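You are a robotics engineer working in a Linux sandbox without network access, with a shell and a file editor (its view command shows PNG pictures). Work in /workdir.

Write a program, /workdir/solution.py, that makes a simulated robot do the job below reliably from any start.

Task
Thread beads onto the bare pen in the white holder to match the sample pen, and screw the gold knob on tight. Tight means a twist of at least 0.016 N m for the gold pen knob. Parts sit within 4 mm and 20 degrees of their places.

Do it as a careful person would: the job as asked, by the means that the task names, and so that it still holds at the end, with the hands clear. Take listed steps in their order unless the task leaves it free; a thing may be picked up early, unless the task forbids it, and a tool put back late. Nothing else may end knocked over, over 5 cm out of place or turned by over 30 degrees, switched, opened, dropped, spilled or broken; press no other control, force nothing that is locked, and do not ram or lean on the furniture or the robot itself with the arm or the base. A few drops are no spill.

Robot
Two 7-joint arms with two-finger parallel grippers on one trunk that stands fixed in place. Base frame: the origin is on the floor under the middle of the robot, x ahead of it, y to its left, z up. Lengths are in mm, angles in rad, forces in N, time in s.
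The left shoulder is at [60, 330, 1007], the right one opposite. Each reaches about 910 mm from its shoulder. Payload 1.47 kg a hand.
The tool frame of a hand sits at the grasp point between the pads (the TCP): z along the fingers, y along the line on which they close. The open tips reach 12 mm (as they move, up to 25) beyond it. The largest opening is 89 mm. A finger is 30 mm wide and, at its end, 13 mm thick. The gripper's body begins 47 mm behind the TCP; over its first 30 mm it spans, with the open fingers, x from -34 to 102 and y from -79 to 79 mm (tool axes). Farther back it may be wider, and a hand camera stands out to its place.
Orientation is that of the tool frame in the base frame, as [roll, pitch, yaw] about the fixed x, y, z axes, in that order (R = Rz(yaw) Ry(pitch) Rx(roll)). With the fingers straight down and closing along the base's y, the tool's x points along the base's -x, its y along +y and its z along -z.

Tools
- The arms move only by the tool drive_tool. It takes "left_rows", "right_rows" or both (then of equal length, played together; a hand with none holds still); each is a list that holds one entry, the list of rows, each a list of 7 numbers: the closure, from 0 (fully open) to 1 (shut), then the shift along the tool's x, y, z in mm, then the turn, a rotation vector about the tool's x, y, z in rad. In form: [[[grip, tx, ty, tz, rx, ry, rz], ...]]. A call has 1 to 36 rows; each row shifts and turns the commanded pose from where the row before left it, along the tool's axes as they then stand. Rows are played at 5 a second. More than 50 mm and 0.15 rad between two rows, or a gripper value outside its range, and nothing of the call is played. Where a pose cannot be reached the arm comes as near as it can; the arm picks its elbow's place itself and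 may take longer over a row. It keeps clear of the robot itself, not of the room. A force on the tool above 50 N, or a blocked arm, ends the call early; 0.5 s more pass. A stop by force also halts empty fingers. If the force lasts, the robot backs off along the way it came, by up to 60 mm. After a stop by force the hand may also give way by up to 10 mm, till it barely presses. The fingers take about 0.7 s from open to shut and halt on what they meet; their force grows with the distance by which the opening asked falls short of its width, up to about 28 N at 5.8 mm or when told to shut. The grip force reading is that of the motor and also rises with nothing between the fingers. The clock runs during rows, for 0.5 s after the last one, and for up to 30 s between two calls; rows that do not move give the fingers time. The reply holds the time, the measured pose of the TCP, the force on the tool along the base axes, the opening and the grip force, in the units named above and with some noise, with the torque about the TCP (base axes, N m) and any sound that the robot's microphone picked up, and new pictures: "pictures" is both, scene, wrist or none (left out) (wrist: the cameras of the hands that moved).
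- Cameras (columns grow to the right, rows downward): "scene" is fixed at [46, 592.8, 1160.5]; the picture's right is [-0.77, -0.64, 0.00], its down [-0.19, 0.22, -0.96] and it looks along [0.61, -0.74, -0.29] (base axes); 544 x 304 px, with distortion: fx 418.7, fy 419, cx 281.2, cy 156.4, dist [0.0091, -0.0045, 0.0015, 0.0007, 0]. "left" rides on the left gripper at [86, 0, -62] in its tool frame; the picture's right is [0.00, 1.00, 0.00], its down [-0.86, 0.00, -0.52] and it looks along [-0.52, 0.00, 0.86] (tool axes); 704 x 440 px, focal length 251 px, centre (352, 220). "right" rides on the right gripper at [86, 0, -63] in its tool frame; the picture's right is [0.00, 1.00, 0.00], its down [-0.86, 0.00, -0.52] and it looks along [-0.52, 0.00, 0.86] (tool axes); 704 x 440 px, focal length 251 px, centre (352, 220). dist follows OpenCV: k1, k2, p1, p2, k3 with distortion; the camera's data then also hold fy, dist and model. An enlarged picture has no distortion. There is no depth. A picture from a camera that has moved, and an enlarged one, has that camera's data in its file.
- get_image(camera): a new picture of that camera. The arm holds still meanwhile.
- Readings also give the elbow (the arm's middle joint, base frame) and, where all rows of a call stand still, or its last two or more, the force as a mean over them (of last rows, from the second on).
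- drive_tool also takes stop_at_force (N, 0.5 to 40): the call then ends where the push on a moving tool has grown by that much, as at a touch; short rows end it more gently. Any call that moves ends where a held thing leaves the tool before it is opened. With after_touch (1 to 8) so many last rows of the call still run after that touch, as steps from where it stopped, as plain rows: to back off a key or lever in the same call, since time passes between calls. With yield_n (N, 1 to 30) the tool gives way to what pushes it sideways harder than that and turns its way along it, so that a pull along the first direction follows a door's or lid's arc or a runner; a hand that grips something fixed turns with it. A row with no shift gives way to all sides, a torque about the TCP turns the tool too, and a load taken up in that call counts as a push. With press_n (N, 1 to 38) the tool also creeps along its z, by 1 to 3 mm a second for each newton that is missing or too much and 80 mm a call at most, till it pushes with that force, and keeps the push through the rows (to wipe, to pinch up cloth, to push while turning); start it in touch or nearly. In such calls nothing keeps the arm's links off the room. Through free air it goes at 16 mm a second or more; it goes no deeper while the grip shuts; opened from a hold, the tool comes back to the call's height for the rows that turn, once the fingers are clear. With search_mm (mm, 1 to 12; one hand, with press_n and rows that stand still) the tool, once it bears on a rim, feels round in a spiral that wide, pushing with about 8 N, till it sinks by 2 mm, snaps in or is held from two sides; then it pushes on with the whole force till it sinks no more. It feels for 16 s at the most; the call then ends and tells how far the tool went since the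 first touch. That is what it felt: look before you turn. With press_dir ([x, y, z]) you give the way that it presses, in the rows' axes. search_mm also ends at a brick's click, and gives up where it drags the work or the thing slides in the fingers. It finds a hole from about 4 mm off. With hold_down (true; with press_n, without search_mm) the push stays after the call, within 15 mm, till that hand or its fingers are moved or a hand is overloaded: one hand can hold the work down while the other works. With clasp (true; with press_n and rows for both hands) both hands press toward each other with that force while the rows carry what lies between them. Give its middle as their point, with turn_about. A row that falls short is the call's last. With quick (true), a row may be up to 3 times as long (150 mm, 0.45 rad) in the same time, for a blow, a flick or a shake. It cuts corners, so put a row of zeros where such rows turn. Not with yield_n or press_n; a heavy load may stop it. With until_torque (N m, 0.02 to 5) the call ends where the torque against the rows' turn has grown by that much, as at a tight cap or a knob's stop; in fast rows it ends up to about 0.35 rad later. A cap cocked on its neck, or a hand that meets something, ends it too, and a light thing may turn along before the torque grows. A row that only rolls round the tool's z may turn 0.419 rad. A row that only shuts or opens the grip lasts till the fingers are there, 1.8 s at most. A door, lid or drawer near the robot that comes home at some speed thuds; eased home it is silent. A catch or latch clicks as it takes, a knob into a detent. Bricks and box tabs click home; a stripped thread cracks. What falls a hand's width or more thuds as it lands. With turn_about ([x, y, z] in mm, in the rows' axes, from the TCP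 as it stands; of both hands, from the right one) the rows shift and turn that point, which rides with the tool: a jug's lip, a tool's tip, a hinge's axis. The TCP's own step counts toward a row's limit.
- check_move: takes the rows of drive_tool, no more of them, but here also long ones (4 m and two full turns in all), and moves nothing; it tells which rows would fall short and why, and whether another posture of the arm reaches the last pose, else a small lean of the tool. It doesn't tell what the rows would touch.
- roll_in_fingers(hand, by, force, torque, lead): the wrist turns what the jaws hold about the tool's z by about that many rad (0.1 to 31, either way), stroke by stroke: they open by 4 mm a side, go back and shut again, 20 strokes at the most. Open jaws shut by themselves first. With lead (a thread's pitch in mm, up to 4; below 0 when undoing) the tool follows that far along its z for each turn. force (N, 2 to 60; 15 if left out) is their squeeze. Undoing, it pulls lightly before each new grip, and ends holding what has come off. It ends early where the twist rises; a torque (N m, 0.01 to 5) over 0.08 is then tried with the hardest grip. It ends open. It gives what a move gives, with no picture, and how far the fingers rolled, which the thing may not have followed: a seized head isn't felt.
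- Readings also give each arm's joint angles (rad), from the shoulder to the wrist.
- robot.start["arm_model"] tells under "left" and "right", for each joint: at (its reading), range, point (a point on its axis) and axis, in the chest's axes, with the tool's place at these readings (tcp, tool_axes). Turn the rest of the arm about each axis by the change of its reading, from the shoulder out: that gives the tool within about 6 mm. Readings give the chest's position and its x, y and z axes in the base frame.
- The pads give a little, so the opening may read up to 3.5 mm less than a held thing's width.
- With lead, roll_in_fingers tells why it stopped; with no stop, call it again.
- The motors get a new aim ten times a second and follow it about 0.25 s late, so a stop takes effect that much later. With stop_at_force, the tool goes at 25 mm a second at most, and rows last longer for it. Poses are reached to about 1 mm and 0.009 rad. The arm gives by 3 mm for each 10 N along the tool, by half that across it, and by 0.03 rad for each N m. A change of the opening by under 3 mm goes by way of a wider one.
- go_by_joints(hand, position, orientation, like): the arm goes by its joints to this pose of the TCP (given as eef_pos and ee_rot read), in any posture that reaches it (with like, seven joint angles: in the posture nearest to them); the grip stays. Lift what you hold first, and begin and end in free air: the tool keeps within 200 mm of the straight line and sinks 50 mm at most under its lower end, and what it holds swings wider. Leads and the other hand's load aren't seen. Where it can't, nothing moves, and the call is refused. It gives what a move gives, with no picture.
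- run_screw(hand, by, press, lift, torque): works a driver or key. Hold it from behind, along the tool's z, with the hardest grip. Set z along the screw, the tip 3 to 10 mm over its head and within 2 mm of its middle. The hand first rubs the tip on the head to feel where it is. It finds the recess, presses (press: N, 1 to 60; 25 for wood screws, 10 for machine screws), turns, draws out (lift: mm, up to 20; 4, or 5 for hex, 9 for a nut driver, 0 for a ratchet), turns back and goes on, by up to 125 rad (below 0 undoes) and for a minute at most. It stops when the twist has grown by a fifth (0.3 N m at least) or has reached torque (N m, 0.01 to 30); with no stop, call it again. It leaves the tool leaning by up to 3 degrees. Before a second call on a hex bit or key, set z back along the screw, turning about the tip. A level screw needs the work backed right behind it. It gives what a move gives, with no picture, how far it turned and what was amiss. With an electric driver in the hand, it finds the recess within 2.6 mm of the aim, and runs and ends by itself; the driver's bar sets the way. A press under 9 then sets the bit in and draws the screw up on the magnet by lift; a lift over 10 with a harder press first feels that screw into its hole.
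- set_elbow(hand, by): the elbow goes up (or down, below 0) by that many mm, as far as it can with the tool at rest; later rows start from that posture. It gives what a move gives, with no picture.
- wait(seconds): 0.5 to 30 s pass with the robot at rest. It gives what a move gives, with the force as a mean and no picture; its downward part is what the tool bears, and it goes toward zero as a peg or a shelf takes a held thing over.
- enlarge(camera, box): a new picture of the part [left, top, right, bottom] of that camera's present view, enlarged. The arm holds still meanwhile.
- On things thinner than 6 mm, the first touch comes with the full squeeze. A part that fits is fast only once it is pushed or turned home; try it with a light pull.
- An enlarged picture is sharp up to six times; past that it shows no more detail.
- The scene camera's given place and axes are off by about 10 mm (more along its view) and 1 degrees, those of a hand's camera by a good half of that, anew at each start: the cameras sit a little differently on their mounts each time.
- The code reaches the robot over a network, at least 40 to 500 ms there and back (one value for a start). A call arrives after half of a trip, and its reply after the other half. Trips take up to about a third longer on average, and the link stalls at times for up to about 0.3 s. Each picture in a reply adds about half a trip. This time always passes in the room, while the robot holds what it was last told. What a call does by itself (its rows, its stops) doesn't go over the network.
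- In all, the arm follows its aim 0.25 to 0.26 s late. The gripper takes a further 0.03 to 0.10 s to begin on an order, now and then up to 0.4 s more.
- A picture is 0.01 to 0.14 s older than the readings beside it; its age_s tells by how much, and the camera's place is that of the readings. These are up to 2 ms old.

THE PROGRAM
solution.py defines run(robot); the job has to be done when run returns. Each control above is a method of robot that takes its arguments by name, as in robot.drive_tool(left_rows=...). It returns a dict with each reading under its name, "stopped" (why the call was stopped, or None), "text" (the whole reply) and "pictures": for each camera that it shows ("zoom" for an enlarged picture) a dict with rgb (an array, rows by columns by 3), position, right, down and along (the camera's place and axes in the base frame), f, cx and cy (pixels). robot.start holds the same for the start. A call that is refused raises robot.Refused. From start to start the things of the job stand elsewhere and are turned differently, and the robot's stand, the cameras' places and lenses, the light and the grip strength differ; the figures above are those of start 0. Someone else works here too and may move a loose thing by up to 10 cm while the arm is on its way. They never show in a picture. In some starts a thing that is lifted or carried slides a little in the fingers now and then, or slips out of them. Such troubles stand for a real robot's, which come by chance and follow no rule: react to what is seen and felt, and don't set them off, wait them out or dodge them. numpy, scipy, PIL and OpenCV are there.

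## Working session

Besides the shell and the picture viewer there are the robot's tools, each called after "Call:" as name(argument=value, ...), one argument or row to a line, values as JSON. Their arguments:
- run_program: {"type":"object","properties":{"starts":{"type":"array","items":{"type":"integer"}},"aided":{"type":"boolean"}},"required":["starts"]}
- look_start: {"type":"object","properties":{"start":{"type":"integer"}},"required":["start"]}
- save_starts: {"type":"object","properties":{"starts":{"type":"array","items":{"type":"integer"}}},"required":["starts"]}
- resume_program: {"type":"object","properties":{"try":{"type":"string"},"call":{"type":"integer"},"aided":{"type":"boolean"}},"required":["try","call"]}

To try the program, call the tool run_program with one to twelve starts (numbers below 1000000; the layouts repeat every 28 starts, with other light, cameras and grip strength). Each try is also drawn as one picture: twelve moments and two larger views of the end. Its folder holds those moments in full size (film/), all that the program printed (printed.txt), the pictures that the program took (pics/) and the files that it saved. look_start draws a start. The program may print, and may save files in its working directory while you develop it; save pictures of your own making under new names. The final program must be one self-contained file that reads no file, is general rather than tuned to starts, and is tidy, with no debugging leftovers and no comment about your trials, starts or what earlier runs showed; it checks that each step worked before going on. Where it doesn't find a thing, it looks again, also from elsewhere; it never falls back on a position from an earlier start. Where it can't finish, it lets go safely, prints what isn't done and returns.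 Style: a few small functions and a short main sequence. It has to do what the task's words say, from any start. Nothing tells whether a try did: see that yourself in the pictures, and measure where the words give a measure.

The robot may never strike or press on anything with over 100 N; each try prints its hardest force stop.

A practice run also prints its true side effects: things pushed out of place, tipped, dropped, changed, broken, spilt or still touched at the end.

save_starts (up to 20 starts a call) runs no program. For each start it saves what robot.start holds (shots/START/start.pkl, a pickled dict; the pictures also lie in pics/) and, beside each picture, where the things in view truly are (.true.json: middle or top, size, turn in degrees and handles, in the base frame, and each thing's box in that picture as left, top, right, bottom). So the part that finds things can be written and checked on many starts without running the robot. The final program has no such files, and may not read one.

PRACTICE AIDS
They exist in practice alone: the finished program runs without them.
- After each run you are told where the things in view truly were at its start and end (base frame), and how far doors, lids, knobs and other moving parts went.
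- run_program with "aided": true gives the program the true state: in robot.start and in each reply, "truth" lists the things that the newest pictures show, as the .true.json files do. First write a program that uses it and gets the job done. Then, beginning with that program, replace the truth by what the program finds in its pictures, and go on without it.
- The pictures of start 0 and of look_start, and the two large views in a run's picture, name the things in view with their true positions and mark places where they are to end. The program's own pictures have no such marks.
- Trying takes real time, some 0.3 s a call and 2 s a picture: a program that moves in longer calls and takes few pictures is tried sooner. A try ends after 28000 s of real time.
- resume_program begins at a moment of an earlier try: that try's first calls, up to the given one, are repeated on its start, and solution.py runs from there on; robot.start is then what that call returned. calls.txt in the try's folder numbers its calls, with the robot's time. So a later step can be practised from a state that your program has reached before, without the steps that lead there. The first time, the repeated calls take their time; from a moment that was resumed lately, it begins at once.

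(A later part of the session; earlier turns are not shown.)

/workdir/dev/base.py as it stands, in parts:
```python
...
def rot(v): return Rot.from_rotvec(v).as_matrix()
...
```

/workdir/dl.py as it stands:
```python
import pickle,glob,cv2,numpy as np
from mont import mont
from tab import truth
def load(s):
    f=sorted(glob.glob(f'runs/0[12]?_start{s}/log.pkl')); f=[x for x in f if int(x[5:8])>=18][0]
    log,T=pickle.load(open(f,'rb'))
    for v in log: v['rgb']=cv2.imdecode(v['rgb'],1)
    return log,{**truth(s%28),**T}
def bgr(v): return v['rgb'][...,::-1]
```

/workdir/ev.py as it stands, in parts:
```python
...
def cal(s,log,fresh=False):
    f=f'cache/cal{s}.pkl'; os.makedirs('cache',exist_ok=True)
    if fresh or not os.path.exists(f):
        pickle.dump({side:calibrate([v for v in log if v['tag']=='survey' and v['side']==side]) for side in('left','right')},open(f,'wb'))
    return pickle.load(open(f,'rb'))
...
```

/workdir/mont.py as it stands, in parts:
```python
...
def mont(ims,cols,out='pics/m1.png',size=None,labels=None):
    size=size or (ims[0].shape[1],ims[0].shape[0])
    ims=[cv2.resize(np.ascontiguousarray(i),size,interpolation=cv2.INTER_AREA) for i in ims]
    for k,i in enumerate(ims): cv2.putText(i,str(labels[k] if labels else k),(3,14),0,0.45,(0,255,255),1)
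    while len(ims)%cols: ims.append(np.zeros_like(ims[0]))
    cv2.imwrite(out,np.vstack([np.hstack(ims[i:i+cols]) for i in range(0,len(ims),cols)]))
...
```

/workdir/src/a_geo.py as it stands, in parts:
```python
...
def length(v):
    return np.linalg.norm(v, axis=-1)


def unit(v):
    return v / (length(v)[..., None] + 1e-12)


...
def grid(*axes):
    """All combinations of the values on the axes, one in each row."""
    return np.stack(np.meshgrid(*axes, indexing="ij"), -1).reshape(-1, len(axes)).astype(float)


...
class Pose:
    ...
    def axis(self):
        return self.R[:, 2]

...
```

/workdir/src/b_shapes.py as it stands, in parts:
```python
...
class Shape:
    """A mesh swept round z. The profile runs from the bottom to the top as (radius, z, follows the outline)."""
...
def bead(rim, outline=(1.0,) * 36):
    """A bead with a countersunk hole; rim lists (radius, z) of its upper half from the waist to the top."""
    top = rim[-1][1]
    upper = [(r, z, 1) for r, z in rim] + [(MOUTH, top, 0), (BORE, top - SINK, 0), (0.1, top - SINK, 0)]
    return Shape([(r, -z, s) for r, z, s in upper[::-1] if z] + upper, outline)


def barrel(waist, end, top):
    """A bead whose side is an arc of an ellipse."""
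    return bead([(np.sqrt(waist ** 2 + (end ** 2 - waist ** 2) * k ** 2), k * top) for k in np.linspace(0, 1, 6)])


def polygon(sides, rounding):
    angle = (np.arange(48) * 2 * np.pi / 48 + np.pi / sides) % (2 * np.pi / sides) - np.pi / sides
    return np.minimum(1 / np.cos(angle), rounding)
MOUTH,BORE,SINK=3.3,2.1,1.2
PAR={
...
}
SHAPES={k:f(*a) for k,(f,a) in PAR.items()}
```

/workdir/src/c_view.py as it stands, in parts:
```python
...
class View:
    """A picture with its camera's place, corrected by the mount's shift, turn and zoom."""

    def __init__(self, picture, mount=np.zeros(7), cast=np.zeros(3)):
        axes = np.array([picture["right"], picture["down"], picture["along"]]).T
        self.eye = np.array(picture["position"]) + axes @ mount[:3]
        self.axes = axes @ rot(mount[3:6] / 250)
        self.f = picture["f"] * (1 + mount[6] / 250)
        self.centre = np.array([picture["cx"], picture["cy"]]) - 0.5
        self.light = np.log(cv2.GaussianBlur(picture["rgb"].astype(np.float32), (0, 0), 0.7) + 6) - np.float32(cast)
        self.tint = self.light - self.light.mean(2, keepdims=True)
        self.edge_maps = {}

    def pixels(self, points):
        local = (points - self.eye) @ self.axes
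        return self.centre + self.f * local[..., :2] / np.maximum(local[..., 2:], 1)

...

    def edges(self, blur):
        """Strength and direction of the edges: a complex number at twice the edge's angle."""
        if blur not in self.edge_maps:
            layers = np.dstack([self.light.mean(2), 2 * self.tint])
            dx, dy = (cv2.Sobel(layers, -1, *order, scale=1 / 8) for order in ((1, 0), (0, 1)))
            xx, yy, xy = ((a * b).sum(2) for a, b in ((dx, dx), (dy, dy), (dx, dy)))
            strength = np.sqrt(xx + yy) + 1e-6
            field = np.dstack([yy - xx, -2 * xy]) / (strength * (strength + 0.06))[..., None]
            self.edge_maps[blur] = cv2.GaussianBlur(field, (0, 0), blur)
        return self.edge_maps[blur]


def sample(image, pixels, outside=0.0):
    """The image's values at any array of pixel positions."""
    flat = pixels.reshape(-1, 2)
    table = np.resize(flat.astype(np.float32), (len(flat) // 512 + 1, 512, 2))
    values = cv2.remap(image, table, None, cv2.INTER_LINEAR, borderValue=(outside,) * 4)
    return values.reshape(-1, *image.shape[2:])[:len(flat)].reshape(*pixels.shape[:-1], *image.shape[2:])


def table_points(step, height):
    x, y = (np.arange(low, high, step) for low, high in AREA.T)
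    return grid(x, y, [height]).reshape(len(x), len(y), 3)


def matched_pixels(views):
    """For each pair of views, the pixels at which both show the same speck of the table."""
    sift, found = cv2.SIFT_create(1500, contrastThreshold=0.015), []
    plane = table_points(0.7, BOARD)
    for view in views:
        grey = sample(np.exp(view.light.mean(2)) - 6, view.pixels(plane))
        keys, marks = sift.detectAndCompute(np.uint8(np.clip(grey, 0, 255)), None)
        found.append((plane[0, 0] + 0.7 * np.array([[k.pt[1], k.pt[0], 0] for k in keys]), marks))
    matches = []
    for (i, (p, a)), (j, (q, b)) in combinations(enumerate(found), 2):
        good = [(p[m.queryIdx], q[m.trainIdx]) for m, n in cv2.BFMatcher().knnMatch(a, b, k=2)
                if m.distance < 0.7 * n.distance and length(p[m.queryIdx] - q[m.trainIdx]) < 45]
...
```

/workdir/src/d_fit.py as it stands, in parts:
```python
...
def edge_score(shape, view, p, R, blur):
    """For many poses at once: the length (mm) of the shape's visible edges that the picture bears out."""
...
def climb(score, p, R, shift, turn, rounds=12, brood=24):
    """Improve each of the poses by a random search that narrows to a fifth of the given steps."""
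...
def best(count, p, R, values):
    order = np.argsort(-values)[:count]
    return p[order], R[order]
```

View /workdir/pics/m1.png

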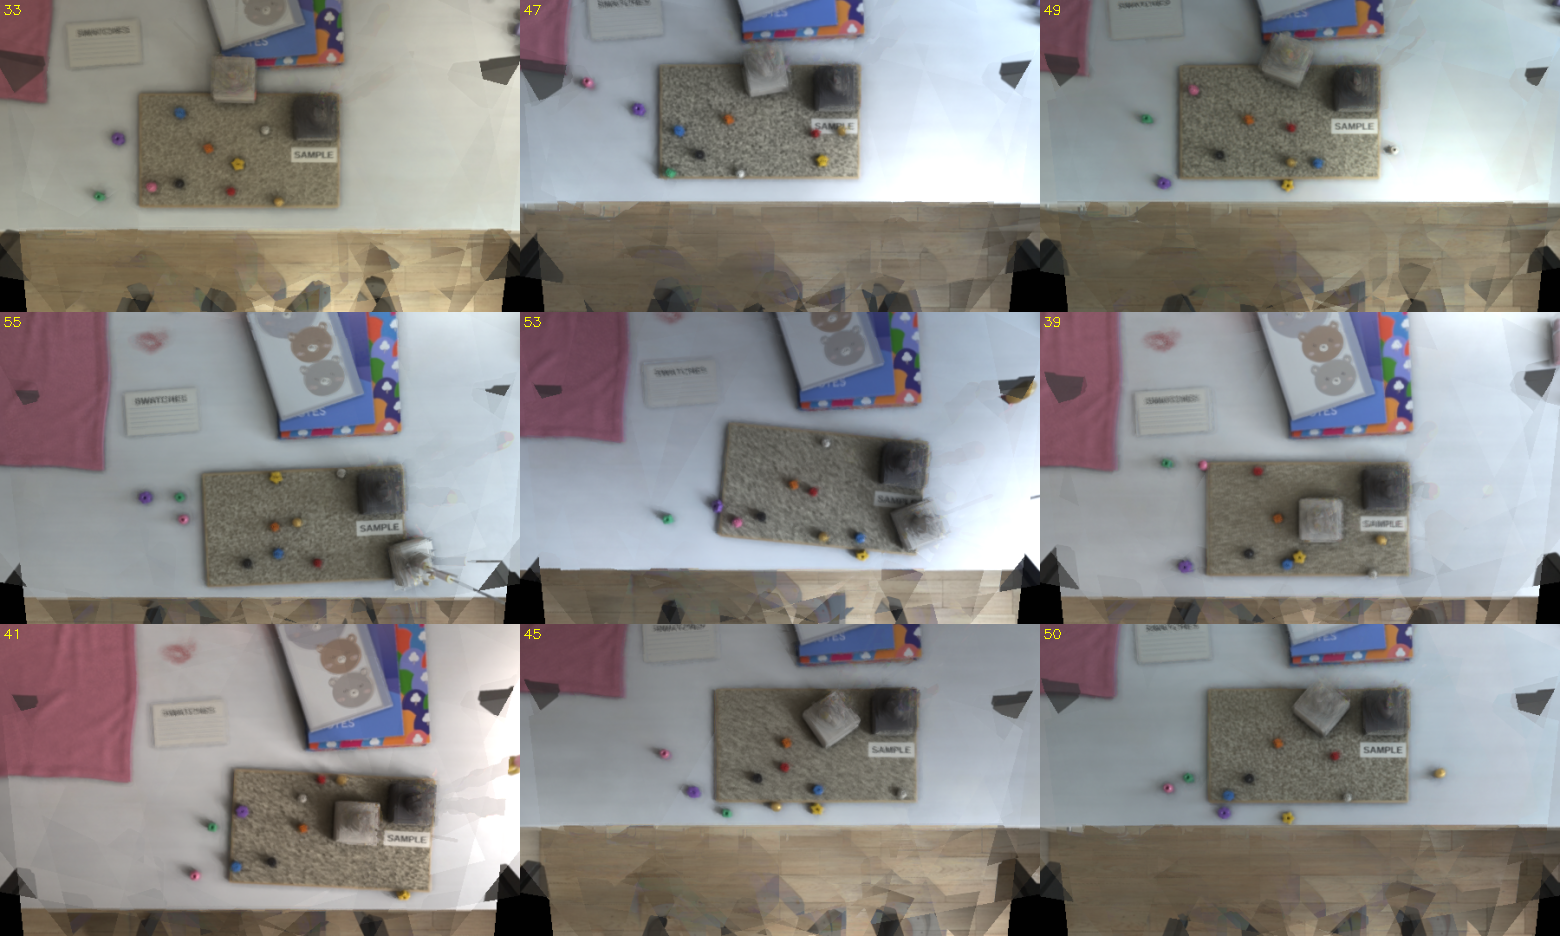

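```bash
cd /workdir && python3 - <<'EOF'
s=open('src/b_shapes.py').read()
s=s[:s.index('MOUTH,BORE')].replace('(MOUTH, top, 0), (BORE, top - SINK, 0), (0.1, top - SINK, 0)','(3.4, top, 0), (2.3, top - 1.3, 0), (0.1, top - 1.3, 0)')+'''

SHAPES={
    "blue hexagon": bead([(7.9, 5), (7.5, 5.5)], polygon(6, 1.13)),
    "white round": barrel(7.4, 4.5, 6),
    "purple flower": bead([(11.2, 3.7), (10.2, 4.5)], [1, .98, .92, .83, .77, .83, .92, .98] * 6),
    "green cube": bead([(6.4, 5.7), (5.7, 6.5)], polygon(4, 1.32)),
    "red barrel": barrel(7.3, 6.5, 6.5),
    "yellow star": bead([(11.6, 4), (10.9, 4.5)], [1, .92, .82, .71, .64, .71, .82, .92] * 5),
    "pink round": barrel(8.4, 5.2, 7),
    "black round": barrel(8.4, 5.2, 7),
    "orange cube": bead([(6.4, 5.7), (5.7, 6.5)], polygon(4, 1.32)),
    "gold knob": Shape([(.1, -7.3, 0), (2.3, -7.3, 0), (3.4, -8.5, 0), (5.8, -8.5, 0), (8, -5, 0), (8, 3.9, 0), (4.5, 8.5, 0), (0.1, 8.5, 0)]),
}
'''
open('src/b_shapes.py','w').write(s)
EOF
cat >> ev.py <<'EOF'
S=(0,2,6,10,15,24,33,47,49,55,53,39,41,45,50)
tn=lambda n: n+' bead' if n!='gold knob' else 'gold pen knob'
EOF
cat > t4.py <<'EOF'
from ev import *
D={}
for s in S:
    log,T=load(s); C=cal(s,log); cast={}
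    for side in C:
        V=[View(v,C[side][0]) for v in log if v['tag']=='survey' and v['side']==side]
        t=np.vstack([v.tint[::4,::4].reshape(-1,3) for v in V]); c=np.median(t,0)
        for k in range(8): w=np.exp(-(length(t-c)/.08)**2); c=w@t/w.sum()
        cast[side]=c
    print(s,cast)
    for v in log:
        V=View(v,C[v['side']][0],cast[v['side']])
        for n in SHAPES:
            if tn(n) not in T or v['tag'] not in ('survey',tn(n)): continue
            c=np.array(T[tn(n)]['centre'])-[.5,.5,0]; px=V.pixels(c+5*unit(rng.normal(size=(200,3))))
            x=sample(V.light,px,np.nan)
            if np.isfinite(x).all(): x=np.median(x,0); D.setdefault((n,v['tag']=='survey'),[]).append([*(x-x.mean()),x.mean()-np.median(V.light)])
        if v['tag'] in('bare pen stand','finished sample pen') and not T[v['tag']]['tilt']:
            c=np.array(T[v['tag']]['centre']); c[2]=T[v['tag']]['foot_top_z'][0]
            for nm,zz in (('barrel',np.linspace(55,70,20)),('collar',np.linspace(79,81,5)),('holder',np.linspace(25,35,9))):
                x=np.median(sample(V.light,V.pixels(c+zz[:,None]*UP+(5 if nm!='holder' else 16)*unit((V.eye-c)*[1,1,0]))),0); D.setdefault((nm,v['tag'][:4]),[]).append([*(x-x.mean()),x.mean()-np.median(V.light)])
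for k in sorted(D,key=str): print(k,np.percentile(D[k],50,0),np.percentile(D[k],8,0),np.percentile(D[k],92,0))
EOF
timeout 570 python3 t4.py
```

```text
0 {'left': array([ 0.  ,  0.01, -0.01], dtype=float32), 'right': array([-0.01,  0.01,  0.01], dtype=float32)}
2 {'left': array([-0.01,  0.01, -0.  ], dtype=float32), 'right': array([-0.04,  0.02,  0.02], dtype=float32)}
6 {'left': array([-0.01,  0.  ,  0.  ], dtype=float32), 'right': array([-0.05,  0.01,  0.04], dtype=float32)}
10 {'left': array([-0.04,  0.01,  0.03], dtype=float32), 'right': array([-0.05,  0.  ,  0.04], dtype=float32)}
15 {'left': array([ 0.  ,  0.01, -0.01], dtype=float32), 'right': array([ 0.  ,  0.  , -0.01], dtype=float32)}
24 {'left': array([ 0.02,  0.01, -0.03], dtype=float32), 'right': array([ 0.04,  0.  , -0.04], dtype=float32)}
33 {'left': array([ 0.03,  0.02, -0.05], dtype=float32), 'right': array([ 0.03,  0.02, -0.05], dtype=float32)}
47 {'left': array([-0.06,  0.  ,  0.05], dtype=float32), 'right': array([-0.06, -0.  ,  0.06], dtype=float32)}
49 {'left': array([-0.06,  0.02,  0.04], dtype=float32), 'right': array([-0.03,  0.02,  0.01], dtype=float32)}
55 {'left': array([-0.03,  0.01,  0.02], dtype=float32), 'right': array([-0.04,  0.01,  0.04], dtype=float32)}
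53 {'left': array([-0.05, -0.01,  0.06], dtype=float32), 'right': array([-0.07, -0.  ,  0.07], dtype=float32)}
39 {'left': array([-0.02,  0.  ,  0.02], dtype=float32), 'right': array([-0.05,  0.  ,  0.04], dtype=float32)}
41 {'left': array([ 0.03, -0.  , -0.03], dtype=float32), 'right': array([ 0.02, -0.  , -0.02], dtype=float32)}
45 {'left': array([-0.02,  0.  ,  0.02], dtype=float32), 'right': array([-0.03, -0.  ,  0.04], dtype=float32)}
50 {'left': array([-0.06,  0.01,  0.04], dtype=float32), 'right': array([-0.04,  0.  ,  0.04], dtype=float32)}
('barrel', 'bare') [ 0.09 -0.04 -0.05  0.23] [ 0.06 -0.05 -0.08 -0.53] [ 0.11 -0.03 -0.02  0.54]
('barrel', 'fini') [ 0.09 -0.04 -0.05  0.24] [ 0.06 -0.04 -0.08 -0.6 ] [ 0.11 -0.04 -0.02  0.55]
('black round', True) [ 0.04 -0.01 -0.03 -1.21] [ 0.02 -0.03 -0.04 -1.38] [ 0.06  0.   -0.   -0.99]
('blue hexagon', False) [-0.5   0.03  0.46 -0.21] [-0.53  0.01  0.43 -0.37] [-0.45  0.04  0.49 -0.06]
('blue hexagon', True) [-0.45  0.02  0.43 -0.48] [-0.49  0.    0.38 -0.66] [-0.37  0.03  0.46 -0.28]
('collar', 'bare') [ 0.19  0.01 -0.19 -0.04] [ 0.12 -0.03 -0.28 -0.57] [ 0.23  0.06 -0.08  0.22]
('collar', 'fini') [ 0.06 -0.04 -0.02 -0.07] [-0.11 -0.06 -0.1  -0.63] [ 0.13 -0.02  0.17  0.31]
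('gold knob', False) [ 0.31  0.11 -0.42 -0.02] [ 0.3   0.1  -0.45 -0.34] [ 0.34  0.11 -0.4   0.21]
('gold knob', True) [ 0.31  0.11 -0.42 -0.17] [ 0.28  0.1  -0.47 -0.38] [ 0.35  0.12 -0.38  0.1 ]
('green cube', False) [-0.34  0.34 -0.01 -0.59] [-0.38  0.29 -0.03 -0.7 ] [-0.25  0.37  0.01 -0.38]
('green cube', True) [-0.32  0.32 -0.   -0.46] [-0.35  0.28 -0.03 -0.62] [-0.27  0.34  0.01 -0.18]
('holder', 'bare') [ 0.06  0.   -0.07 -0.  ] [ 0.03 -0.   -0.1  -0.72] [ 0.09  0.01 -0.03  0.28]
('holder', 'fini') [ 0.05 -0.   -0.04 -0.56] [ 0.02 -0.02 -0.07 -1.74] [ 0.08  0.01 -0.02  0.06]
('orange cube', True) [ 0.68  0.05 -0.73 -0.64] [ 0.61  0.01 -0.82 -0.89] [ 0.74  0.09 -0.63 -0.47]
('pink round', False) [ 0.34 -0.29 -0.05 -0.3 ] [ 0.31 -0.31 -0.08 -0.56] [ 0.36 -0.24 -0.04 -0.09]
('pink round', True) [ 0.32 -0.27 -0.05 -0.16] [ 0.29 -0.29 -0.07 -0.35] [ 0.34 -0.25 -0.04  0.04]
('purple flower', False) [ 0.03 -0.35  0.32 -0.49] [ 0.02 -0.36  0.29 -0.6 ] [ 0.04 -0.32  0.33 -0.2 ]
('purple flower', True) [ 0.02 -0.33  0.31 -0.37] [ 0.02 -0.35  0.28 -0.55] [ 0.04 -0.3   0.33 -0.19]
('red barrel', False) [ 0.82 -0.43 -0.39 -0.58] [ 0.7  -0.5  -0.41 -0.74] [ 0.9  -0.34 -0.35 -0.46]
('red barrel', True) [ 0.73 -0.36 -0.37 -0.91] [ 0.64 -0.43 -0.4  -1.15] [ 0.81 -0.3  -0.34 -0.7 ]
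('white round', False) [ 0.04  0.01 -0.05  0.28] [ 0.03  0.01 -0.07 -0.04] [ 0.06  0.01 -0.04  0.5 ]
('white round', True) [ 0.05  0.01 -0.06 -0.02] [ 0.03  0.01 -0.08 -0.31] [ 0.07  0.02 -0.04  0.34]
('yellow star', False) [ 0.57  0.36 -0.93 -0.2 ] [ 0.53  0.31 -1.02 -0.4 ] [ 0.62  0.4  -0.85 -0.06]
('yellow star', True) [ 0.51  0.3  -0.81 -0.3 ] [ 0.39  0.19 -0.9  -0.5 ] [ 0.56  0.34 -0.57 -0.07]
```

```bash
cd /workdir && python3 - <<'EOF'
s=open('src/b_shapes.py').read()
s=s[:s.index('SHAPES={')].rstrip()+'''


@dataclass(eq=False)
class Kind:
    name: str
    shape: Shape
    tint: tuple         # log of red, green and blue, less their mean
    width: float        # between the pads
    grips: int = 36     # evenly spread directions from its x axis along which the pads can close on it
    first: float = 0.0  # angle of the first of them (degrees)


CUBE = bead([(6.4, 5.7), (5.7, 6.5)], polygon(4, 1.32))
BALL = barrel(8.4, 5.2, 7)
BEADS = [
    Kind("blue hexagon bead", bead([(7.9, 5), (7.5, 5.5)], polygon(6, 1.13)), (-0.47, 0.03, 0.44), 16, 6),
    Kind("white round bead", barrel(7.4, 4.5, 6), (0.05, 0.01, -0.06), 14),
    Kind("purple flower bead", bead([(11.2, 3.7), (10.2, 4.5)], [1, .98, .92, .83, .77, .83, .92, .98] * 6),
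         (0.03, -0.34, 0.31), 19.5, 6, 30),
    Kind("green cube bead", CUBE, (-0.33, 0.33, 0.0), 13, 4),
    Kind("red barrel bead", barrel(7.3, 6.5, 6.5), (0.77, -0.39, -0.38), 14),
    Kind("yellow star bead", bead([(11.6, 4), (10.9, 4.5)], [1, .92, .82, .71, .64, .71, .82, .92] * 5),
         (0.55, 0.34, -0.89), 20.5, 10),
    Kind("pink round bead", BALL, (0.33, -0.28, -0.05), 16),
    Kind("black round bead", BALL, (0.03, -0.01, -0.02), 16),
    Kind("orange cube bead", CUBE, (0.68, 0.05, -0.73), 13, 4),
]
KNOB = Kind("gold knob", Shape([(0.1, -7.3, 0), (2.3, -7.3, 0), (3.4, -8.5, 0), (5.8, -8.5, 0), (8, -5, 0),
                                (8, 3.9, 0), (4.5, 8.5, 0), (0.1, 8.5, 0)]), (0.31, 0.11, -0.42), 16)

# A pen's frame lies under the middle of its holder.
SHOULDER_Z, TIP_Z = 83.5, 172.0         # where the first bead rests and where the rod ends
PENF=lambda a,b,c,d,e,f,g,h,i: Shape([(30, 0, 1), (a, 0, 1), (a, b, 1), (c, b, 0), (c, d, 0), (e, d, 0), (e, f, 0), (g, f+.5, 0), (g, h, 0), (1.5, h, 0),
             (1.5, i - 1, 0), (0.7, i, 0), (0.1, i, 0)], polygon(4, 1.42)[::2], step=6, hollow=False)
PENA=[35,21,17,39,5.5,80,5,83.5,172]
PEN=PENF(*PENA)
BARREL_TINT = (0.09, -0.04, -0.05)
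BOARD_SIZE = np.array([200.0, 350.0])

'''
open('src/b_shapes.py','w').write(s)
s=open('src/c_view.py').read()
a=s.index('    def edges(self'); b=s.index('def sample(')
s=s[:a]+'''    def edges(self, blur):
        if blur not in self.edge_maps:
            self.edge_maps[blur] = cv2.GaussianBlur(edge_field(self.light), (0, 0), blur)
        return self.edge_maps[blur]


def tint(light):
    return light - light.mean(-1, keepdims=True)


def likeness(light, colour):
    """From 0 to 1: how much each pixel looks like the colour, whatever its brightness."""
    seen, colour = tint(light), np.float32(colour)
    strength = np.clip(seen @ colour / (colour @ colour), 0.75, 1.25)[..., None]
    return np.exp(-0.5 * (length(seen - strength * colour) / (0.035 + 0.09 * length(colour))) ** 2)


def edge_field(light):
    """Strength (0 to 1) and direction of the edges, as a vector at twice the edge's angle."""
    layers = np.dstack([light.mean(2), 2 * tint(light)])
    dx, dy = (cv2.Sobel(layers, -1, *order, scale=1 / 8) for order in ((1, 0), (0, 1)))
    xx, yy, xy = ((a * b).sum(2) for a, b in ((dx, dx), (dy, dy), (dx, dy)))
    strength = np.sqrt(xx + yy) + 1e-6
    return np.dstack([yy - xx, -2 * xy]) / (strength * (strength + 0.06))[..., None]


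def colour_cast(pictures):
    """The commonest tint, which is that of the grey table."""
    tints = np.vstack([tint(View(picture).light[::4, ::4]).reshape(-1, 3) for picture in pictures])
    cast = np.median(tints, 0)
    for _ in range(8):
        cast = np.average(tints, 0, np.exp(-(length(tints - cast) / 0.08) ** 2))
    return cast


'''+s[b:]
s=s.replace("        self.tint = self.light - self.light.mean(2, keepdims=True)\n","").replace("WZ * (","0.15 * (").replace("WZ=0.15\n","")
open('src/c_view.py','w').write(s)
EOF
cat > src/e_find.py <<'EOF'

def fit_of(shape, views, blur):
    return lambda p, R: sum(edge_score(shape, view, p, R, blur) for view in views) / len(views)


def spun(count):
    return rot(rng.uniform(0, 2 * np.pi, (count, 1)) * UP)


class TopView:
    """Several views laid onto a level plane; only what lies in that plane comes out sharp."""
    STEP = 1.5

    def __init__(self, views, height):
        self.plane = table_points(self.STEP, height)
        layers = np.sort([sample(view.light, view.pixels(self.plane), np.nan) for view in views], axis=0)
        count = np.isfinite(layers).sum(0, keepdims=True)
        middle = sum(np.take_along_axis(layers, k, 0)[0] for k in ((count - 1) // 2, count // 2)) / 2
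        self.light = np.nan_to_num(middle)
        self.field = edge_field(self.light)

    def blobs(self, colour, radius):
        """How much each place looks like a round spot of this colour."""
        offset = self.STEP * grid(*[np.arange(-12, 13)] * 2).reshape(25, 25, 2) @ [1j, 1]
        ring = np.exp(-0.5 * ((abs(offset) - radius) / 1.5) ** 2)
        ring = -ring / ring.sum() * np.exp(2j * np.angle(offset))
        outline = sum(cv2.filter2D(self.field[..., k], -1, part) for k, part in enumerate((ring.real, ring.imag)))
        return outline * cv2.GaussianBlur(likeness(self.light, colour), (0, 0), 0.45 * radius / self.STEP)


def peaks(tops, colour, radius, count):
    """The likeliest places for a round thing of this colour, the best first."""
    scores = np.array([top.blobs(colour, radius) for top in tops])
    score, level = scores.max(0), scores.argmax(0)
    rows, columns = np.nonzero((score == cv2.dilate(score, np.ones((13, 13)))) & (score > 0))
    order = np.argsort(-score[rows, columns])[:count]
    return np.array([tops[level[i, j]].plane[i, j] for i, j in zip(rows[order], columns[order])]), score[rows, columns][order]


def find_pens(views):
    """The poses of the two pens, told from other things by their pink barrels and their outlines."""
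    spots = peaks([TopView(views, BOARD + 60)], BARREL_TINT, 6, 12)[0] - 60 * UP
    p, R = np.repeat(spots, 12, 0), np.tile(rot(grid([0], [0], np.arange(12) * np.pi / 24)), (len(spots), 1, 1))
    turns = fit_of(PEN, views, 3)(p, R).reshape(-1, 12).argmax(1)
    p, R, values = climb(fit_of(PEN, views, 3), spots, R[turns], 4, 0.08, 6, 12)
    pens = []
    for i in np.argsort(-values):
        if len(pens) < 2 and all(length(p[i] - pen.p) > 50 for pen in pens):
            start = p[[i] * 3], R[[i] * 3]
            start = best(1, *climb(fit_of(PEN, views, 2), *start, 4, 0.08, 14))
            found = climb(fit_of(PEN, views, 1), *start, 1, 0.015, 14)
            pens.append(Pose(found[0][0], found[1][0])); pens[-1].v=found[2][0],values[i],np.sort(values)[::-1][:5]
    return pens
EOF
cat >> ev.py <<'EOF'
def views(s,log,tag='survey'):
    C=cal(s,log); cast={k:colour_cast([v for v in log if v['tag']=='survey' and v['side']==k]) for k in C}
    return lambda tag:[View(v,C[v['side']][0],cast[v['side']]) for v in log if v['tag']==tag]
tn=lambda k: k.name if k is not KNOB else 'gold pen knob'
EOF
cat > t5.py <<'EOF'
from ev import *
PP={}
for s in S:
    log,T=load(s); W=views(s,log); V=W('survey'); t=time.time()
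    tops=[TopView(V,z) for z in(757,765)]; out=[]
    for k in BEADS[:7]+[KNOB]:
        P,sc=peaks(tops,k.tint,k.width/2,8); d=length(P[:,:2]-T[tn(k)]['centre'][:2]); i=d.argmin()
        out.append(f"{k.name[:2]}{i if d[i]<8 else 'X'} {sc[i]:.2f}/{sc[1 if i==0 else 0]:.2f}")
    print(s,' '.join(out),'%.1f'%(time.time()-t)); t=time.time()
    PP[s]=[]
    for pen in find_pens(V):
        n=min(('bare pen stand','finished sample pen'),key=lambda n:length(pen.p[:2]-T[n]['centre'][:2])); PP[s].append((n,pen.p,pen.R))
        print('     ',n[:4],pen.p+pen.axis*(86 if n[0]=='b' else 91.5)-T[n]['centre'],'tilt %.1f/%d'%(np.degrees(np.arccos(pen.axis[2])),T[n]['tilt']),'yaw %.0f'%((np.degrees(np.arctan2(pen.R[1,0],pen.R[0,0]))-T[n]['yaw']+45)%90-45),'%.0f %.0f'%pen.v[:2],pen.v[2].round(),'%.1f'%(time.time()-t),flush=True)
pickle.dump(PP,open('cache/pens.pkl','wb'))
EOF
timeout 570 python3 t5.py
```

```text
0 bl0 0.67/0.25 wh0 0.55/0.45 pu0 0.57/0.05 gr0 0.53/0.01 re0 0.67/0.23 ye0 0.37/0.07 pi0 0.60/0.21 go0 0.61/0.30 4.8
      bare [-1.37  0.03  2.04] tilt 0.3/0 yaw -0 395 250 [250. 178.  59.  40.  35.] 11.6
      fini [-2.24 -4.63  2.79] tilt 3.7/0 yaw 1 250 178 [250. 178.  59.  40.  35.] 11.6
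2 bl0 0.68/0.26 wh0 0.52/0.45 pu0 0.61/0.06 gr0 0.54/0.02 re0 0.65/0.29 ye0 0.44/0.05 pi0 0.62/0.18 go0 0.55/0.26 3.6
      fini [5.12 0.53 1.55] tilt 3.5/0 yaw -1 198 148 [148.  72.  37.  26.  23.] 11.5
      fini [182.74  88.7  -12.22] tilt 14.0/0 yaw 17 102 72 [148.  72.  37.  26.  23.] 11.5
6 bl0 0.68/0.20 whX 0.24/0.49 pu0 0.59/0.05 gr0 0.57/0.01 re0 0.67/0.24 ye0 0.61/0.06 pi0 0.55/0.20 go0 0.60/0.17 3.4
      bare [-0.43 -0.29  2.27] tilt 0.5/0 yaw 1 397 234 [234.  57.  43.  37.  21.] 9.3
      bare [120.63  33.44  -1.86] tilt 21.6/0 yaw 15 149 57 [234.  57.  43.  37.  21.] 9.3
10 bl0 0.64/0.21 whX 0.29/0.47 pu0 0.54/0.03 gr0 0.51/0.05 re0 0.67/0.18 ye0 0.54/0.11 pi0 0.57/0.21 go0 0.57/0.11 2.4
      bare [-0.4   0.5   0.59] tilt 13.6/14 yaw 0 383 150 [150.  49.  46.  40.  31.] 8.7
      fini [  3.05   0.06 -14.11] tilt 7.9/0 yaw -11 141 49 [150.  49.  46.  40.  31.] 8.7
15 bl0 0.69/0.27 whX 0.31/0.52 pu0 0.60/0.03 gr0 0.55/0.02 re0 0.71/0.20 ye0 0.57/0.13 pi0 0.57/0.21 go0 0.62/0.13 2.9
      fini [151.69  67.71  -0.14] tilt 19.2/0 yaw 17 120 78 [78. 31. 26. 22. 20.] 9.3
      fini [ 83.07 -37.59   1.63] tilt 4.9/0 yaw -30 55 31 [78. 31. 26. 22. 20.] 9.3
24 bl0 0.58/0.25 whX 0.41/0.45 pu0 0.56/0.03 gr0 0.52/0.04 re0 0.70/0.22 ye0 0.47/0.11 pi0 0.53/0.19 go0 0.40/0.31 3.4
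      fini [4.27 2.74 0.14] tilt 3.5/0 yaw -1 205 145 [145.  79.  60.  30.  29.] 9.4
      bare [142.19 -21.12  -9.77] tilt 5.3/0 yaw 29 135 79 [145.  79.  60.  30.  29.] 9.4
33 bl0 0.67/0.20 wh0 0.60/0.48 pu0 0.60/0.05 gr0 0.57/0.04 re0 0.70/0.08 ye0 0.61/0.08 pi0 0.61/0.23 go0 0.57/0.12 3.3
      bare [-0.85 -0.43  1.68] tilt 0.3/0 yaw 0 400 257 [257. 178.  69.  47.  43.] 8.9
      fini [5.78 0.56 0.69] tilt 4.3/0 yaw -1 251 178 [257. 178.  69.  47.  43.] 8.9
47 bl0 0.63/0.21 wh0 0.55/0.37 pu0 0.54/0.02 gr0 0.51/0.02 re0 0.62/0.23 ye0 0.55/0.11 pi0 0.54/0.14 go0 0.51/0.13 2.8
      bare [-1.22 -0.64  2.59] tilt 0.6/0 yaw -1 370 224 [224. 192. 120.  69.  40.] 9.5
      fini [-0.14 -4.8   1.89] tilt 3.6/0 yaw 1 264 192 [224. 192. 120.  69.  40.] 9.5
49 bl0 0.70/0.21 whX 0.34/0.50 pu0 0.57/0.02 gr0 0.55/0.02 re0 0.67/0.23 ye0 0.53/0.14 pi0 0.62/0.20 go0 0.59/0.13 3.2
      bare [-2.04 -0.49  2.37] tilt 1.0/1 yaw -0 350 228 [228. 207. 190. 147. 124.] 7.0
      fini [-1.17 -4.98  1.69] tilt 4.0/0 yaw 1 275 190 [228. 207. 190. 147. 124.] 7.0
55 bl0 0.68/0.33 wh0 0.52/0.49 pu0 0.63/0.03 gr0 0.59/0.01 re0 0.67/0.21 ye0 0.57/0.10 pi0 0.61/0.20 go0 0.58/0.15 2.7
      bare [-0.31 -0.29  1.08] tilt 11.0/11 yaw -1 186 110 [110. 109.  73.  69.  42.] 7.8
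      fini [-4.07 -4.17  0.22] tilt 4.1/0 yaw 0 210 109 [110. 109.  73.  69.  42.] 7.8
53 bl0 0.60/0.26 wh0 0.54/0.53 pu0 0.46/0.03 gr0 0.51/0.03 re0 0.67/0.24 ye0 0.44/0.10 pi0 0.55/0.25 go0 0.53/0.28 2.7
      fini [-2.28 -4.71  0.46] tilt 3.9/0 yaw 0 189 126 [126. 103.  57.  56.  34.] 10.3
      fini [187.08 107.66 -13.46] tilt 12.6/0 yaw 22 136 103 [126. 103.  57.  56.  34.] 10.3
39 bl0 0.66/0.36 wh2 0.33/0.48 pu0 0.54/0.04 gr0 0.53/0.05 re0 0.71/0.18 ye0 0.58/0.12 pi0 0.59/0.20 go0 0.55/0.10 3.7
      fini [-4.43 -0.89  1.12] tilt 3.9/0 yaw -0 221 160 [160.  49.  37.  26.  26.] 9.9
      fini [221.35  -7.62  -3.43] tilt 3.1/0 yaw 32 67 49 [160.  49.  37.  26.  26.] 9.9
41 bl0 0.67/0.37 wh0 0.59/0.54 pu0 0.62/0.03 gr0 0.60/0.03 re0 0.66/0.19 ye0 0.41/0.12 pi0 0.56/0.23 go0 0.48/0.26 4.0
      bare [301.49  99.24  -6.31] tilt 14.3/0 yaw 40 80 46 [46. 35. 35. 33. 30.] 9.5
      fini [ 75.77  74.35 -22.2 ] tilt 0.5/0 yaw 27 75 35 [46. 35. 35. 33. 30.] 9.5
45 bl0 0.63/0.30 wh0 0.44/0.39 pu0 0.57/0.03 gr0 0.55/0.02 re0 0.67/0.17 ye0 0.54/0.09 pi0 0.59/0.23 go0 0.52/0.15 3.3
      bare [0.78 0.67 0.57] tilt 0.1/0 yaw -1 388 252 [252. 161. 154. 111.  24.] 8.7
      fini [-0.2  -4.39 -0.57] tilt 3.7/0 yaw 1 227 161 [252. 161. 154. 111.  24.] 8.7
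50 bl0 0.69/0.27 wh0 0.48/0.44 pu0 0.59/0.05 gr0 0.55/0.00 re0 0.68/0.22 ye0 0.54/0.08 pi0 0.62/0.21 go0 0.58/0.15 2.9
      bare [-0.76 -0.49  1.8 ] tilt 0.3/0 yaw -0 415 258 [258. 175. 126.  48.  44.] 6.6
      fini [-1.37 -4.84  0.86] tilt 3.8/0 yaw 2 254 175 [258. 175. 126.  48.  44.] 6.6
```

```bash
cd /workdir && cat > t6.py <<'EOF'
from ev import *
ims=[]
for s in (2,15,41,10):
    log,T=load(s); V=views(s,log)('survey')
    c=(np.array(T['bare pen stand']['centre'])+T['finished sample pen']['centre'])[:2]/2; i,j=np.int32((c-AREA[0])/1.5)
    for z in (779,797,818,838):
        t=TopView(V,z); im=np.uint8(np.clip(np.exp(t.light)*1.3,0,255)); ims.append(im[i-70:i+70,j-100:j+100][::-1,::-1,::-1])
mont(ims,4,size=(380,266))
EOF
timeout 570 python3 t6.py
```

```text
(no output)
```

View /workdir/pics/m1.png

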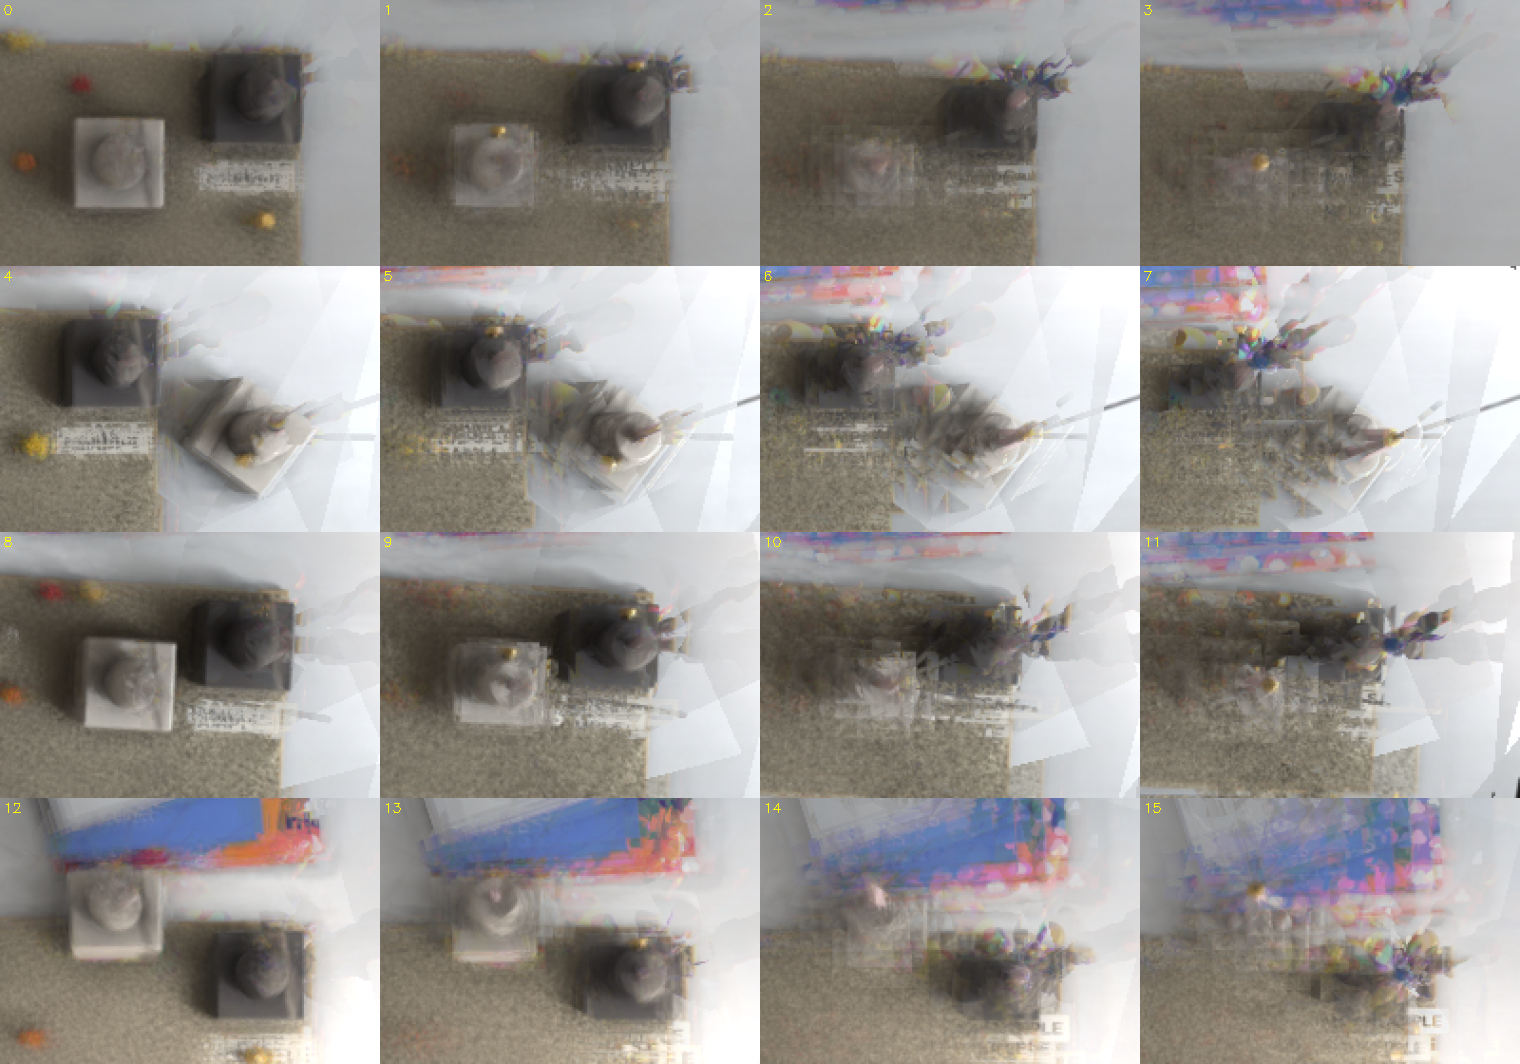

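```bash
cd /workdir && python3 - <<'EOF'
s=open('src/b_shapes.py').read()
s=s[:s.index('PENF=')]+'''PENF=lambda a,b,c,d,e,f,g,h: [(30, 0, 1), (a, 0, 1), (a, b, 1), (c, b, 0), (c, d, 0), (e, d, 0), (e, f, 0), (g, f+.5, 0), (g, h, 0)]
PENA=[35,21,17,39,5.5,80,5,83.5]
HOLDER = PENF(*PENA)
SQUARE = polygon(4, 1.42)[::2]
BARE_PEN = Shape(HOLDER + [(1.5, SHOULDER_Z, 0), (1.5, TIP_Z - 1, 0), (0.7, TIP_Z, 0)], SQUARE, 6, hollow=False)
FULL_PEN = Shape(HOLDER + [(8, 84, 0), (8, 178, 0), (4.5, 182.5, 0), (0.1, 182.5, 0)], SQUARE, 6, hollow=False)

'''
s=s.replace("    tint: tuple         # log of red, green and blue, less their mean","    colour: tuple       # log of red, green and blue against the grey of the table")
for a,b in [((-0.47, 0.03, 0.44),-.4),((0.05, 0.01, -0.06),.1),((0.03, -0.34, 0.31),-.4),((-0.33, 0.33, 0.0),-.5),((0.77, -0.39, -0.38),-.8),((0.55, 0.34, -0.89),-.3),((0.33, -0.28, -0.05),-.2),((0.03, -0.01, -0.02),-1.3),((0.68, 0.05, -0.73),-.6),((0.31, 0.11, -0.42),-.2)]:
    assert str(a) in s,a
    s=s.replace(str(a),str(tuple(round(x+b,2) for x in a)))
open('src/b_shapes.py','w').write(s)
s=open('src/c_view.py').read()
a=s.index('def likeness'); b=s.index('def edge_field')
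s=s[:a]+'''def likeness(light, colour):
    """From 0 to 1: how much each pixel looks like the colour. Its brightness counts little."""
    seen, wanted = tint(light), tint(np.float32(colour))
    strength = np.clip(seen @ wanted / (wanted @ wanted), 0.75, 1.25)[..., None]
    off_tint = length(seen - strength * wanted) / (0.05 + 0.07 * length(wanted))
    off_brightness = (light.mean(-1) - np.float32(np.mean(colour))) / (0.55 + 2 * length(wanted))
    return np.exp(-0.5 * (off_tint ** 2 + off_brightness ** 2))


'''+s[b:]
a=s.index('def colour_cast'); b=s.index('def sample')
s=s[:a]+'''def table_grey(pictures):
    """The commonest colour in the pictures."""
    light = np.vstack([View(picture).light[::4, ::4].reshape(-1, 3) for picture in pictures])
    grey = np.median(light, 0)
    for _ in range(8):
        grey = np.average(light, 0, np.exp(-(length(tint(light - grey)) / 0.08) ** 2))
    return grey


'''+s[b:]
s=s.replace('cast=np.zeros(3)','grey=np.zeros(3)').replace('np.float32(cast)','np.float32(grey)')
open('src/c_view.py','w').write(s)
s=open('src/e_find.py').read()
s=s[:s.index('    def blobs')]+'''    def outline(self, corners, blur=1.0):
        """For each place, how well the polygon (corners as complex numbers) round it follows edges."""
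        reach = int(abs(corners).max() / self.STEP) + 4
        kernel = np.zeros((2 * reach + 1, 2 * reach + 1), complex)
        for start, end in zip(corners, np.roll(corners, 1)):
            line = np.linspace(start, end, int(abs(end - start) * 2) + 1) / self.STEP
            direction = np.exp(2j * (np.pi / 2 - np.angle(end - start)))
            np.add.at(kernel, (np.int32(line.real + reach + 0.5), np.int32(line.imag + reach + 0.5)), direction)
        kernel /= abs(kernel).sum()
        return sum(cv2.filter2D(self.field[..., k], -1, cv2.GaussianBlur(part, (0, 0), blur), borderType=0)
                   for k, part in enumerate((kernel.real, kernel.imag)))

    def peaks(self, scores, count):
        """The highest peaks of a stack of score maps: their places, layers and scores."""
        score = np.max(scores, 0)
        i, j = np.nonzero((score == cv2.dilate(score, np.ones((11, 11)))) & (score > 0))
        order = np.argsort(-score[i, j])[:count]
        i, j = i[order], j[order]
        return self.plane[i, j], np.argmax(scores, 0)[i, j], score[i, j]

    def rectangles(self, half, turns, count):
        """The likeliest places and turns of a rectangle with these half sides."""
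        corners = np.array([[1, 1], [-1, 1], [-1, -1], [1, -1]]) * half @ [1, 1j]
        p, layer, _ = self.peaks([self.outline(corners * np.exp(1j * turn)) for turn in turns], count)
        return p, rot(turns[layer, None] * UP)


def find_board(views):
    p, R = TopView(views, BOARD).rectangles((100, 175), np.radians(np.arange(-30, 30, 0.7)), 1)
    return Pose(p[0], R[0])


def find_pens(views):
    """The bare pen in its white holder and the sample pen in its dark one."""
    top = TopView(views, BOARD + 19)
    p, R = top.rectangles((35, 35), np.radians(np.arange(0, 90, 5)), 8)
    p, R, values = climb(fit_of(BARE_PEN, views, 2), p - 21 * UP, R, 3, 0.05, 6, 12)
    first = values.argmax()
    pair = [first, np.argmax(values * (length(p - p[first]) > 60))]
    cells = [length(top.plane[..., :2] - p[i, :2]) < 33 for i in pair]
    if np.median(top.light[cells[0]]) < np.median(top.light[cells[1]]):
        pair.reverse()
    pens = []
    for i, shape in zip(pair, (BARE_PEN, FULL_PEN)):
        leaning = rot(grid(*[np.arange(-0.3, 0.31, 0.04)] * 2, [0])) @ R[i]
        seeds = p[i] + 21 * (R[i] - leaning)[:, :, 2], leaning
        seeds = best(3, *seeds, fit_of(shape, views, 2)(*seeds))
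        seeds = best(1, *climb(fit_of(shape, views, 2), *seeds, 2.5, 0.03, 8))
        found = climb(fit_of(shape, views, 1), *seeds, 1, 0.012, 12)
        pens.append(Pose(found[0][0], found[1][0])); pens[-1].v=found[2][0],values[i],np.sort(values)[::-1][:5]
    return pens


def spots(kind, views, tops):
    """Where on the table this kind of part may lie, the likeliest place first."""
    circle = kind.width / 2 * np.exp(2j * np.pi * np.arange(24) / 24)
    colour = [cv2.GaussianBlur(likeness(top.light, kind.colour), (0, 0), 2) for top in tops]
    p, layer, score = tops[0].peaks([top.outline(circle) * c for top, c in zip(tops, colour)], 10)
    p[:, 2] = np.array([top.plane[0, 0, 2] for top in tops])[layer]
    return p, score
'''
open('src/e_find.py','w').write(s)
EOF
sed -i 's/colour_cast/table_grey/' ev.py
cat > t5.py <<'EOF'
from ev import *
PP={}
for s in S:
    log,T=load(s); W=views(s,log); V=W('survey'); t=time.time()
    tops=[TopView(V,z) for z in(757,765)]; out=[]
    for k in BEADS[1:2]+[KNOB]:
        P,sc=spots(k,V,tops); d=length(P[:,:2]-T[tn(k)]['centre'][:2]); i=d.argmin()
        P,R,v=climb(fit_of(k.shape,V,1),P,spun(len(P)),2.5,0,6,10)
        out.append(f"{k.name[:2]}{i if d[i]<8 else 'X'} {sc[i]:.2f}/{np.delete(sc,i).max():.2f} {v[i]:.0f}/{np.delete(v,i).max():.0f}")
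    b=find_board(V); tb=T['cream bead board']
    print(s,' '.join(out),(b.p-tb['centre'])[:2],'%.1f'%(np.degrees(np.arctan2(b.R[1,0],b.R[0,0]))-90-tb['yaw']),'%.1f'%(time.time()-t)); t=time.time()
    PP[s]=[]
    for pen,n in zip(find_pens(V),('bare pen stand','finished sample pen')):
        PP[s].append((n,pen.p,pen.R))
        print('     ',n[:4],pen.p+pen.axis*(86 if n[0]=='b' else 91.5)-T[n]['centre'],'tilt %.1f/%d'%(np.degrees(np.arccos(pen.axis[2])),T[n]['tilt']),'yaw %.0f'%((np.degrees(np.arctan2(pen.R[1,0],pen.R[0,0]))-T[n]['yaw']+45)%90-45),'%.0f'%pen.v[0],*([pen.v[2][:4].round(),'%.1f'%(time.time()-t)] if n[0]=='b' else []),end='')
    print(flush=True)
pickle.dump(PP,open('cache/pens.pkl','wb'))
EOF
timeout 570 python3 t5.py
```

```text
0 wh0 0.49/0.39 53/26 go0 0.57/0.27 52/33 [-0.5  0.5] 0.2 20.5
      bare [-1.33  0.12  2.19] tilt 0.4/0 yaw -0 394 [302. 211. 152.  77.] 11.5      fini [-1.05 -0.01  1.43] tilt 0.4/0 yaw 0 343
2 wh0 0.44/0.32 48/25 go0 0.50/0.25 49/40 [0.5 0. ] -0.6 20.8
      bare [ 0.31 -0.97  2.31] tilt 0.2/0 yaw -0 368 [296. 173. 166. 130.] 10.6      fini [0.11 0.38 1.4 ] tilt 0.4/0 yaw -0 297
6 whX 0.21/0.46 22/38 go0 0.56/0.14 59/47 [-1.   0.5] -0.6 18.5
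      bare [-0.44 -0.35  2.08] tilt 0.3/0 yaw 0 397 [295. 190. 178. 153.] 8.4      fini [0.13 0.13 2.15] tilt 0.4/0 yaw -0 334
10 whX 0.26/0.40 18/41 go0 0.55/0.11 53/40 [-0.5  1. ] 0.1 16.2
      bare [-0.38  0.59  0.7 ] tilt 13.8/14 yaw 0 383 [189. 166. 138. 112.] 9.3      fini [-0.64  0.79 -0.23] tilt 0.2/0 yaw -0 347
15 whX 0.22/0.50 18/29 go0 0.61/0.13 68/41 [-1.  1.] 0.1 17.4
      bare [-1.1   0.6   0.89] tilt 0.5/0 yaw 0 228 [181. 160. 127. 124.] 9.1      fini [-0.97  0.11  0.77] tilt 0.1/0 yaw -1 278
24 whX 0.29/0.42 15/27 go0 0.39/0.32 29/33 [1.  0.5] -0.6 17.4
      bare [ 0.02 -0.56  2.36] tilt 0.5/0 yaw -1 336 [265. 172. 135. 128.] 9.9      fini [ 0.24 -0.23 -0.02] tilt 0.3/0 yaw -0 288
33 wh0 0.52/0.38 54/24 go0 0.54/0.13 58/45 [-1.  1.] 0.1 18.2
      bare [-0.75 -0.46  1.65] tilt 0.3/0 yaw 0 400 [317. 212. 154.  88.] 7.7      fini [-0.41 -0.17  0.93] tilt 0.2/0 yaw -0 362
47 wh0 0.47/0.26 48/19 go0 0.51/0.13 53/51 [ 0.  -0.5] 0.1 15.6
      bare [-1.25 -0.7   2.78] tilt 0.5/0 yaw -0 368 [295. 226. 171.  64.] 8.6      fini [-1.33 -0.26  3.08] tilt 0.5/0 yaw -0 335
49 whX 0.29/0.25 23/23 go0 0.55/0.13 59/54 [-1.5  1. ] 0.1 18.0
      bare [-1.93 -0.47  2.4 ] tilt 1.0/1 yaw -0 350 [280. 218. 175. 158.] 8.2      fini [-0.94 -0.17  1.6 ] tilt 0.1/0 yaw -0 343
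55 wh1 0.39/0.45 53/38 go0 0.54/0.13 63/42 [0. 1.] -0.8 16.6
      bare [-0.27 -0.37  1.09] tilt 11.1/11 yaw -1 186 [176. 111. 111. 110.] 8.7      fini [-0.32 -0.57  1.63] tilt 0.1/0 yaw 1 283
53 wh1 0.45/0.45 41/32 go0 0.49/0.28 57/49 [ 1.  -0.5] 0.5 15.7
      bare [ 0.34 -1.28  1.29] tilt 1.0/0 yaw -1 237 [199. 154. 122. 117.] 6.3      fini [-0.18 -1.05  0.09] tilt 0.6/0 yaw -1 266
39 wh4 0.29/0.47 33/41 go0 0.52/0.13 66/37 [1.5 0. ] 0.1 15.7
      bare [ 0.05 -0.48 -0.2 ] tilt 0.2/0 yaw -1 404 [320. 181. 113.  92.] 8.8      fini [ 0.27 -0.34  0.41] tilt 0.5/0 yaw -1 319
41 wh1 0.46/0.50 47/34 go0 0.43/0.26 55/23 [0.5 1. ] 0.3 14.2
      bare [-0.64 -0.24  1.48] tilt 0.8/0 yaw 1 382 [294. 153. 118. 106.] 7.3      fini [0.25 0.18 1.03] tilt 0.2/0 yaw 0 237
45 wh0 0.37/0.29 32/22 go0 0.48/0.13 52/31 [0. 2.] 0.1 17.5
      bare [0.66 0.6  0.26] tilt 0.3/0 yaw -1 388 [306. 188. 134. 102.] 8.9      fini [ 0.45  0.12 -0.05] tilt 0.5/0 yaw 1 294
50 wh0 0.44/0.28 47/24 go0 0.58/0.13 50/56 [0. 0.] 0.1 15.0
      bare [-0.69 -0.56  1.87] tilt 0.3/0 yaw -0 415 [325. 214. 163.  96.] 7.5      fini [-0.5  -0.19  1.87] tilt 0.4/0 yaw 0 329
```

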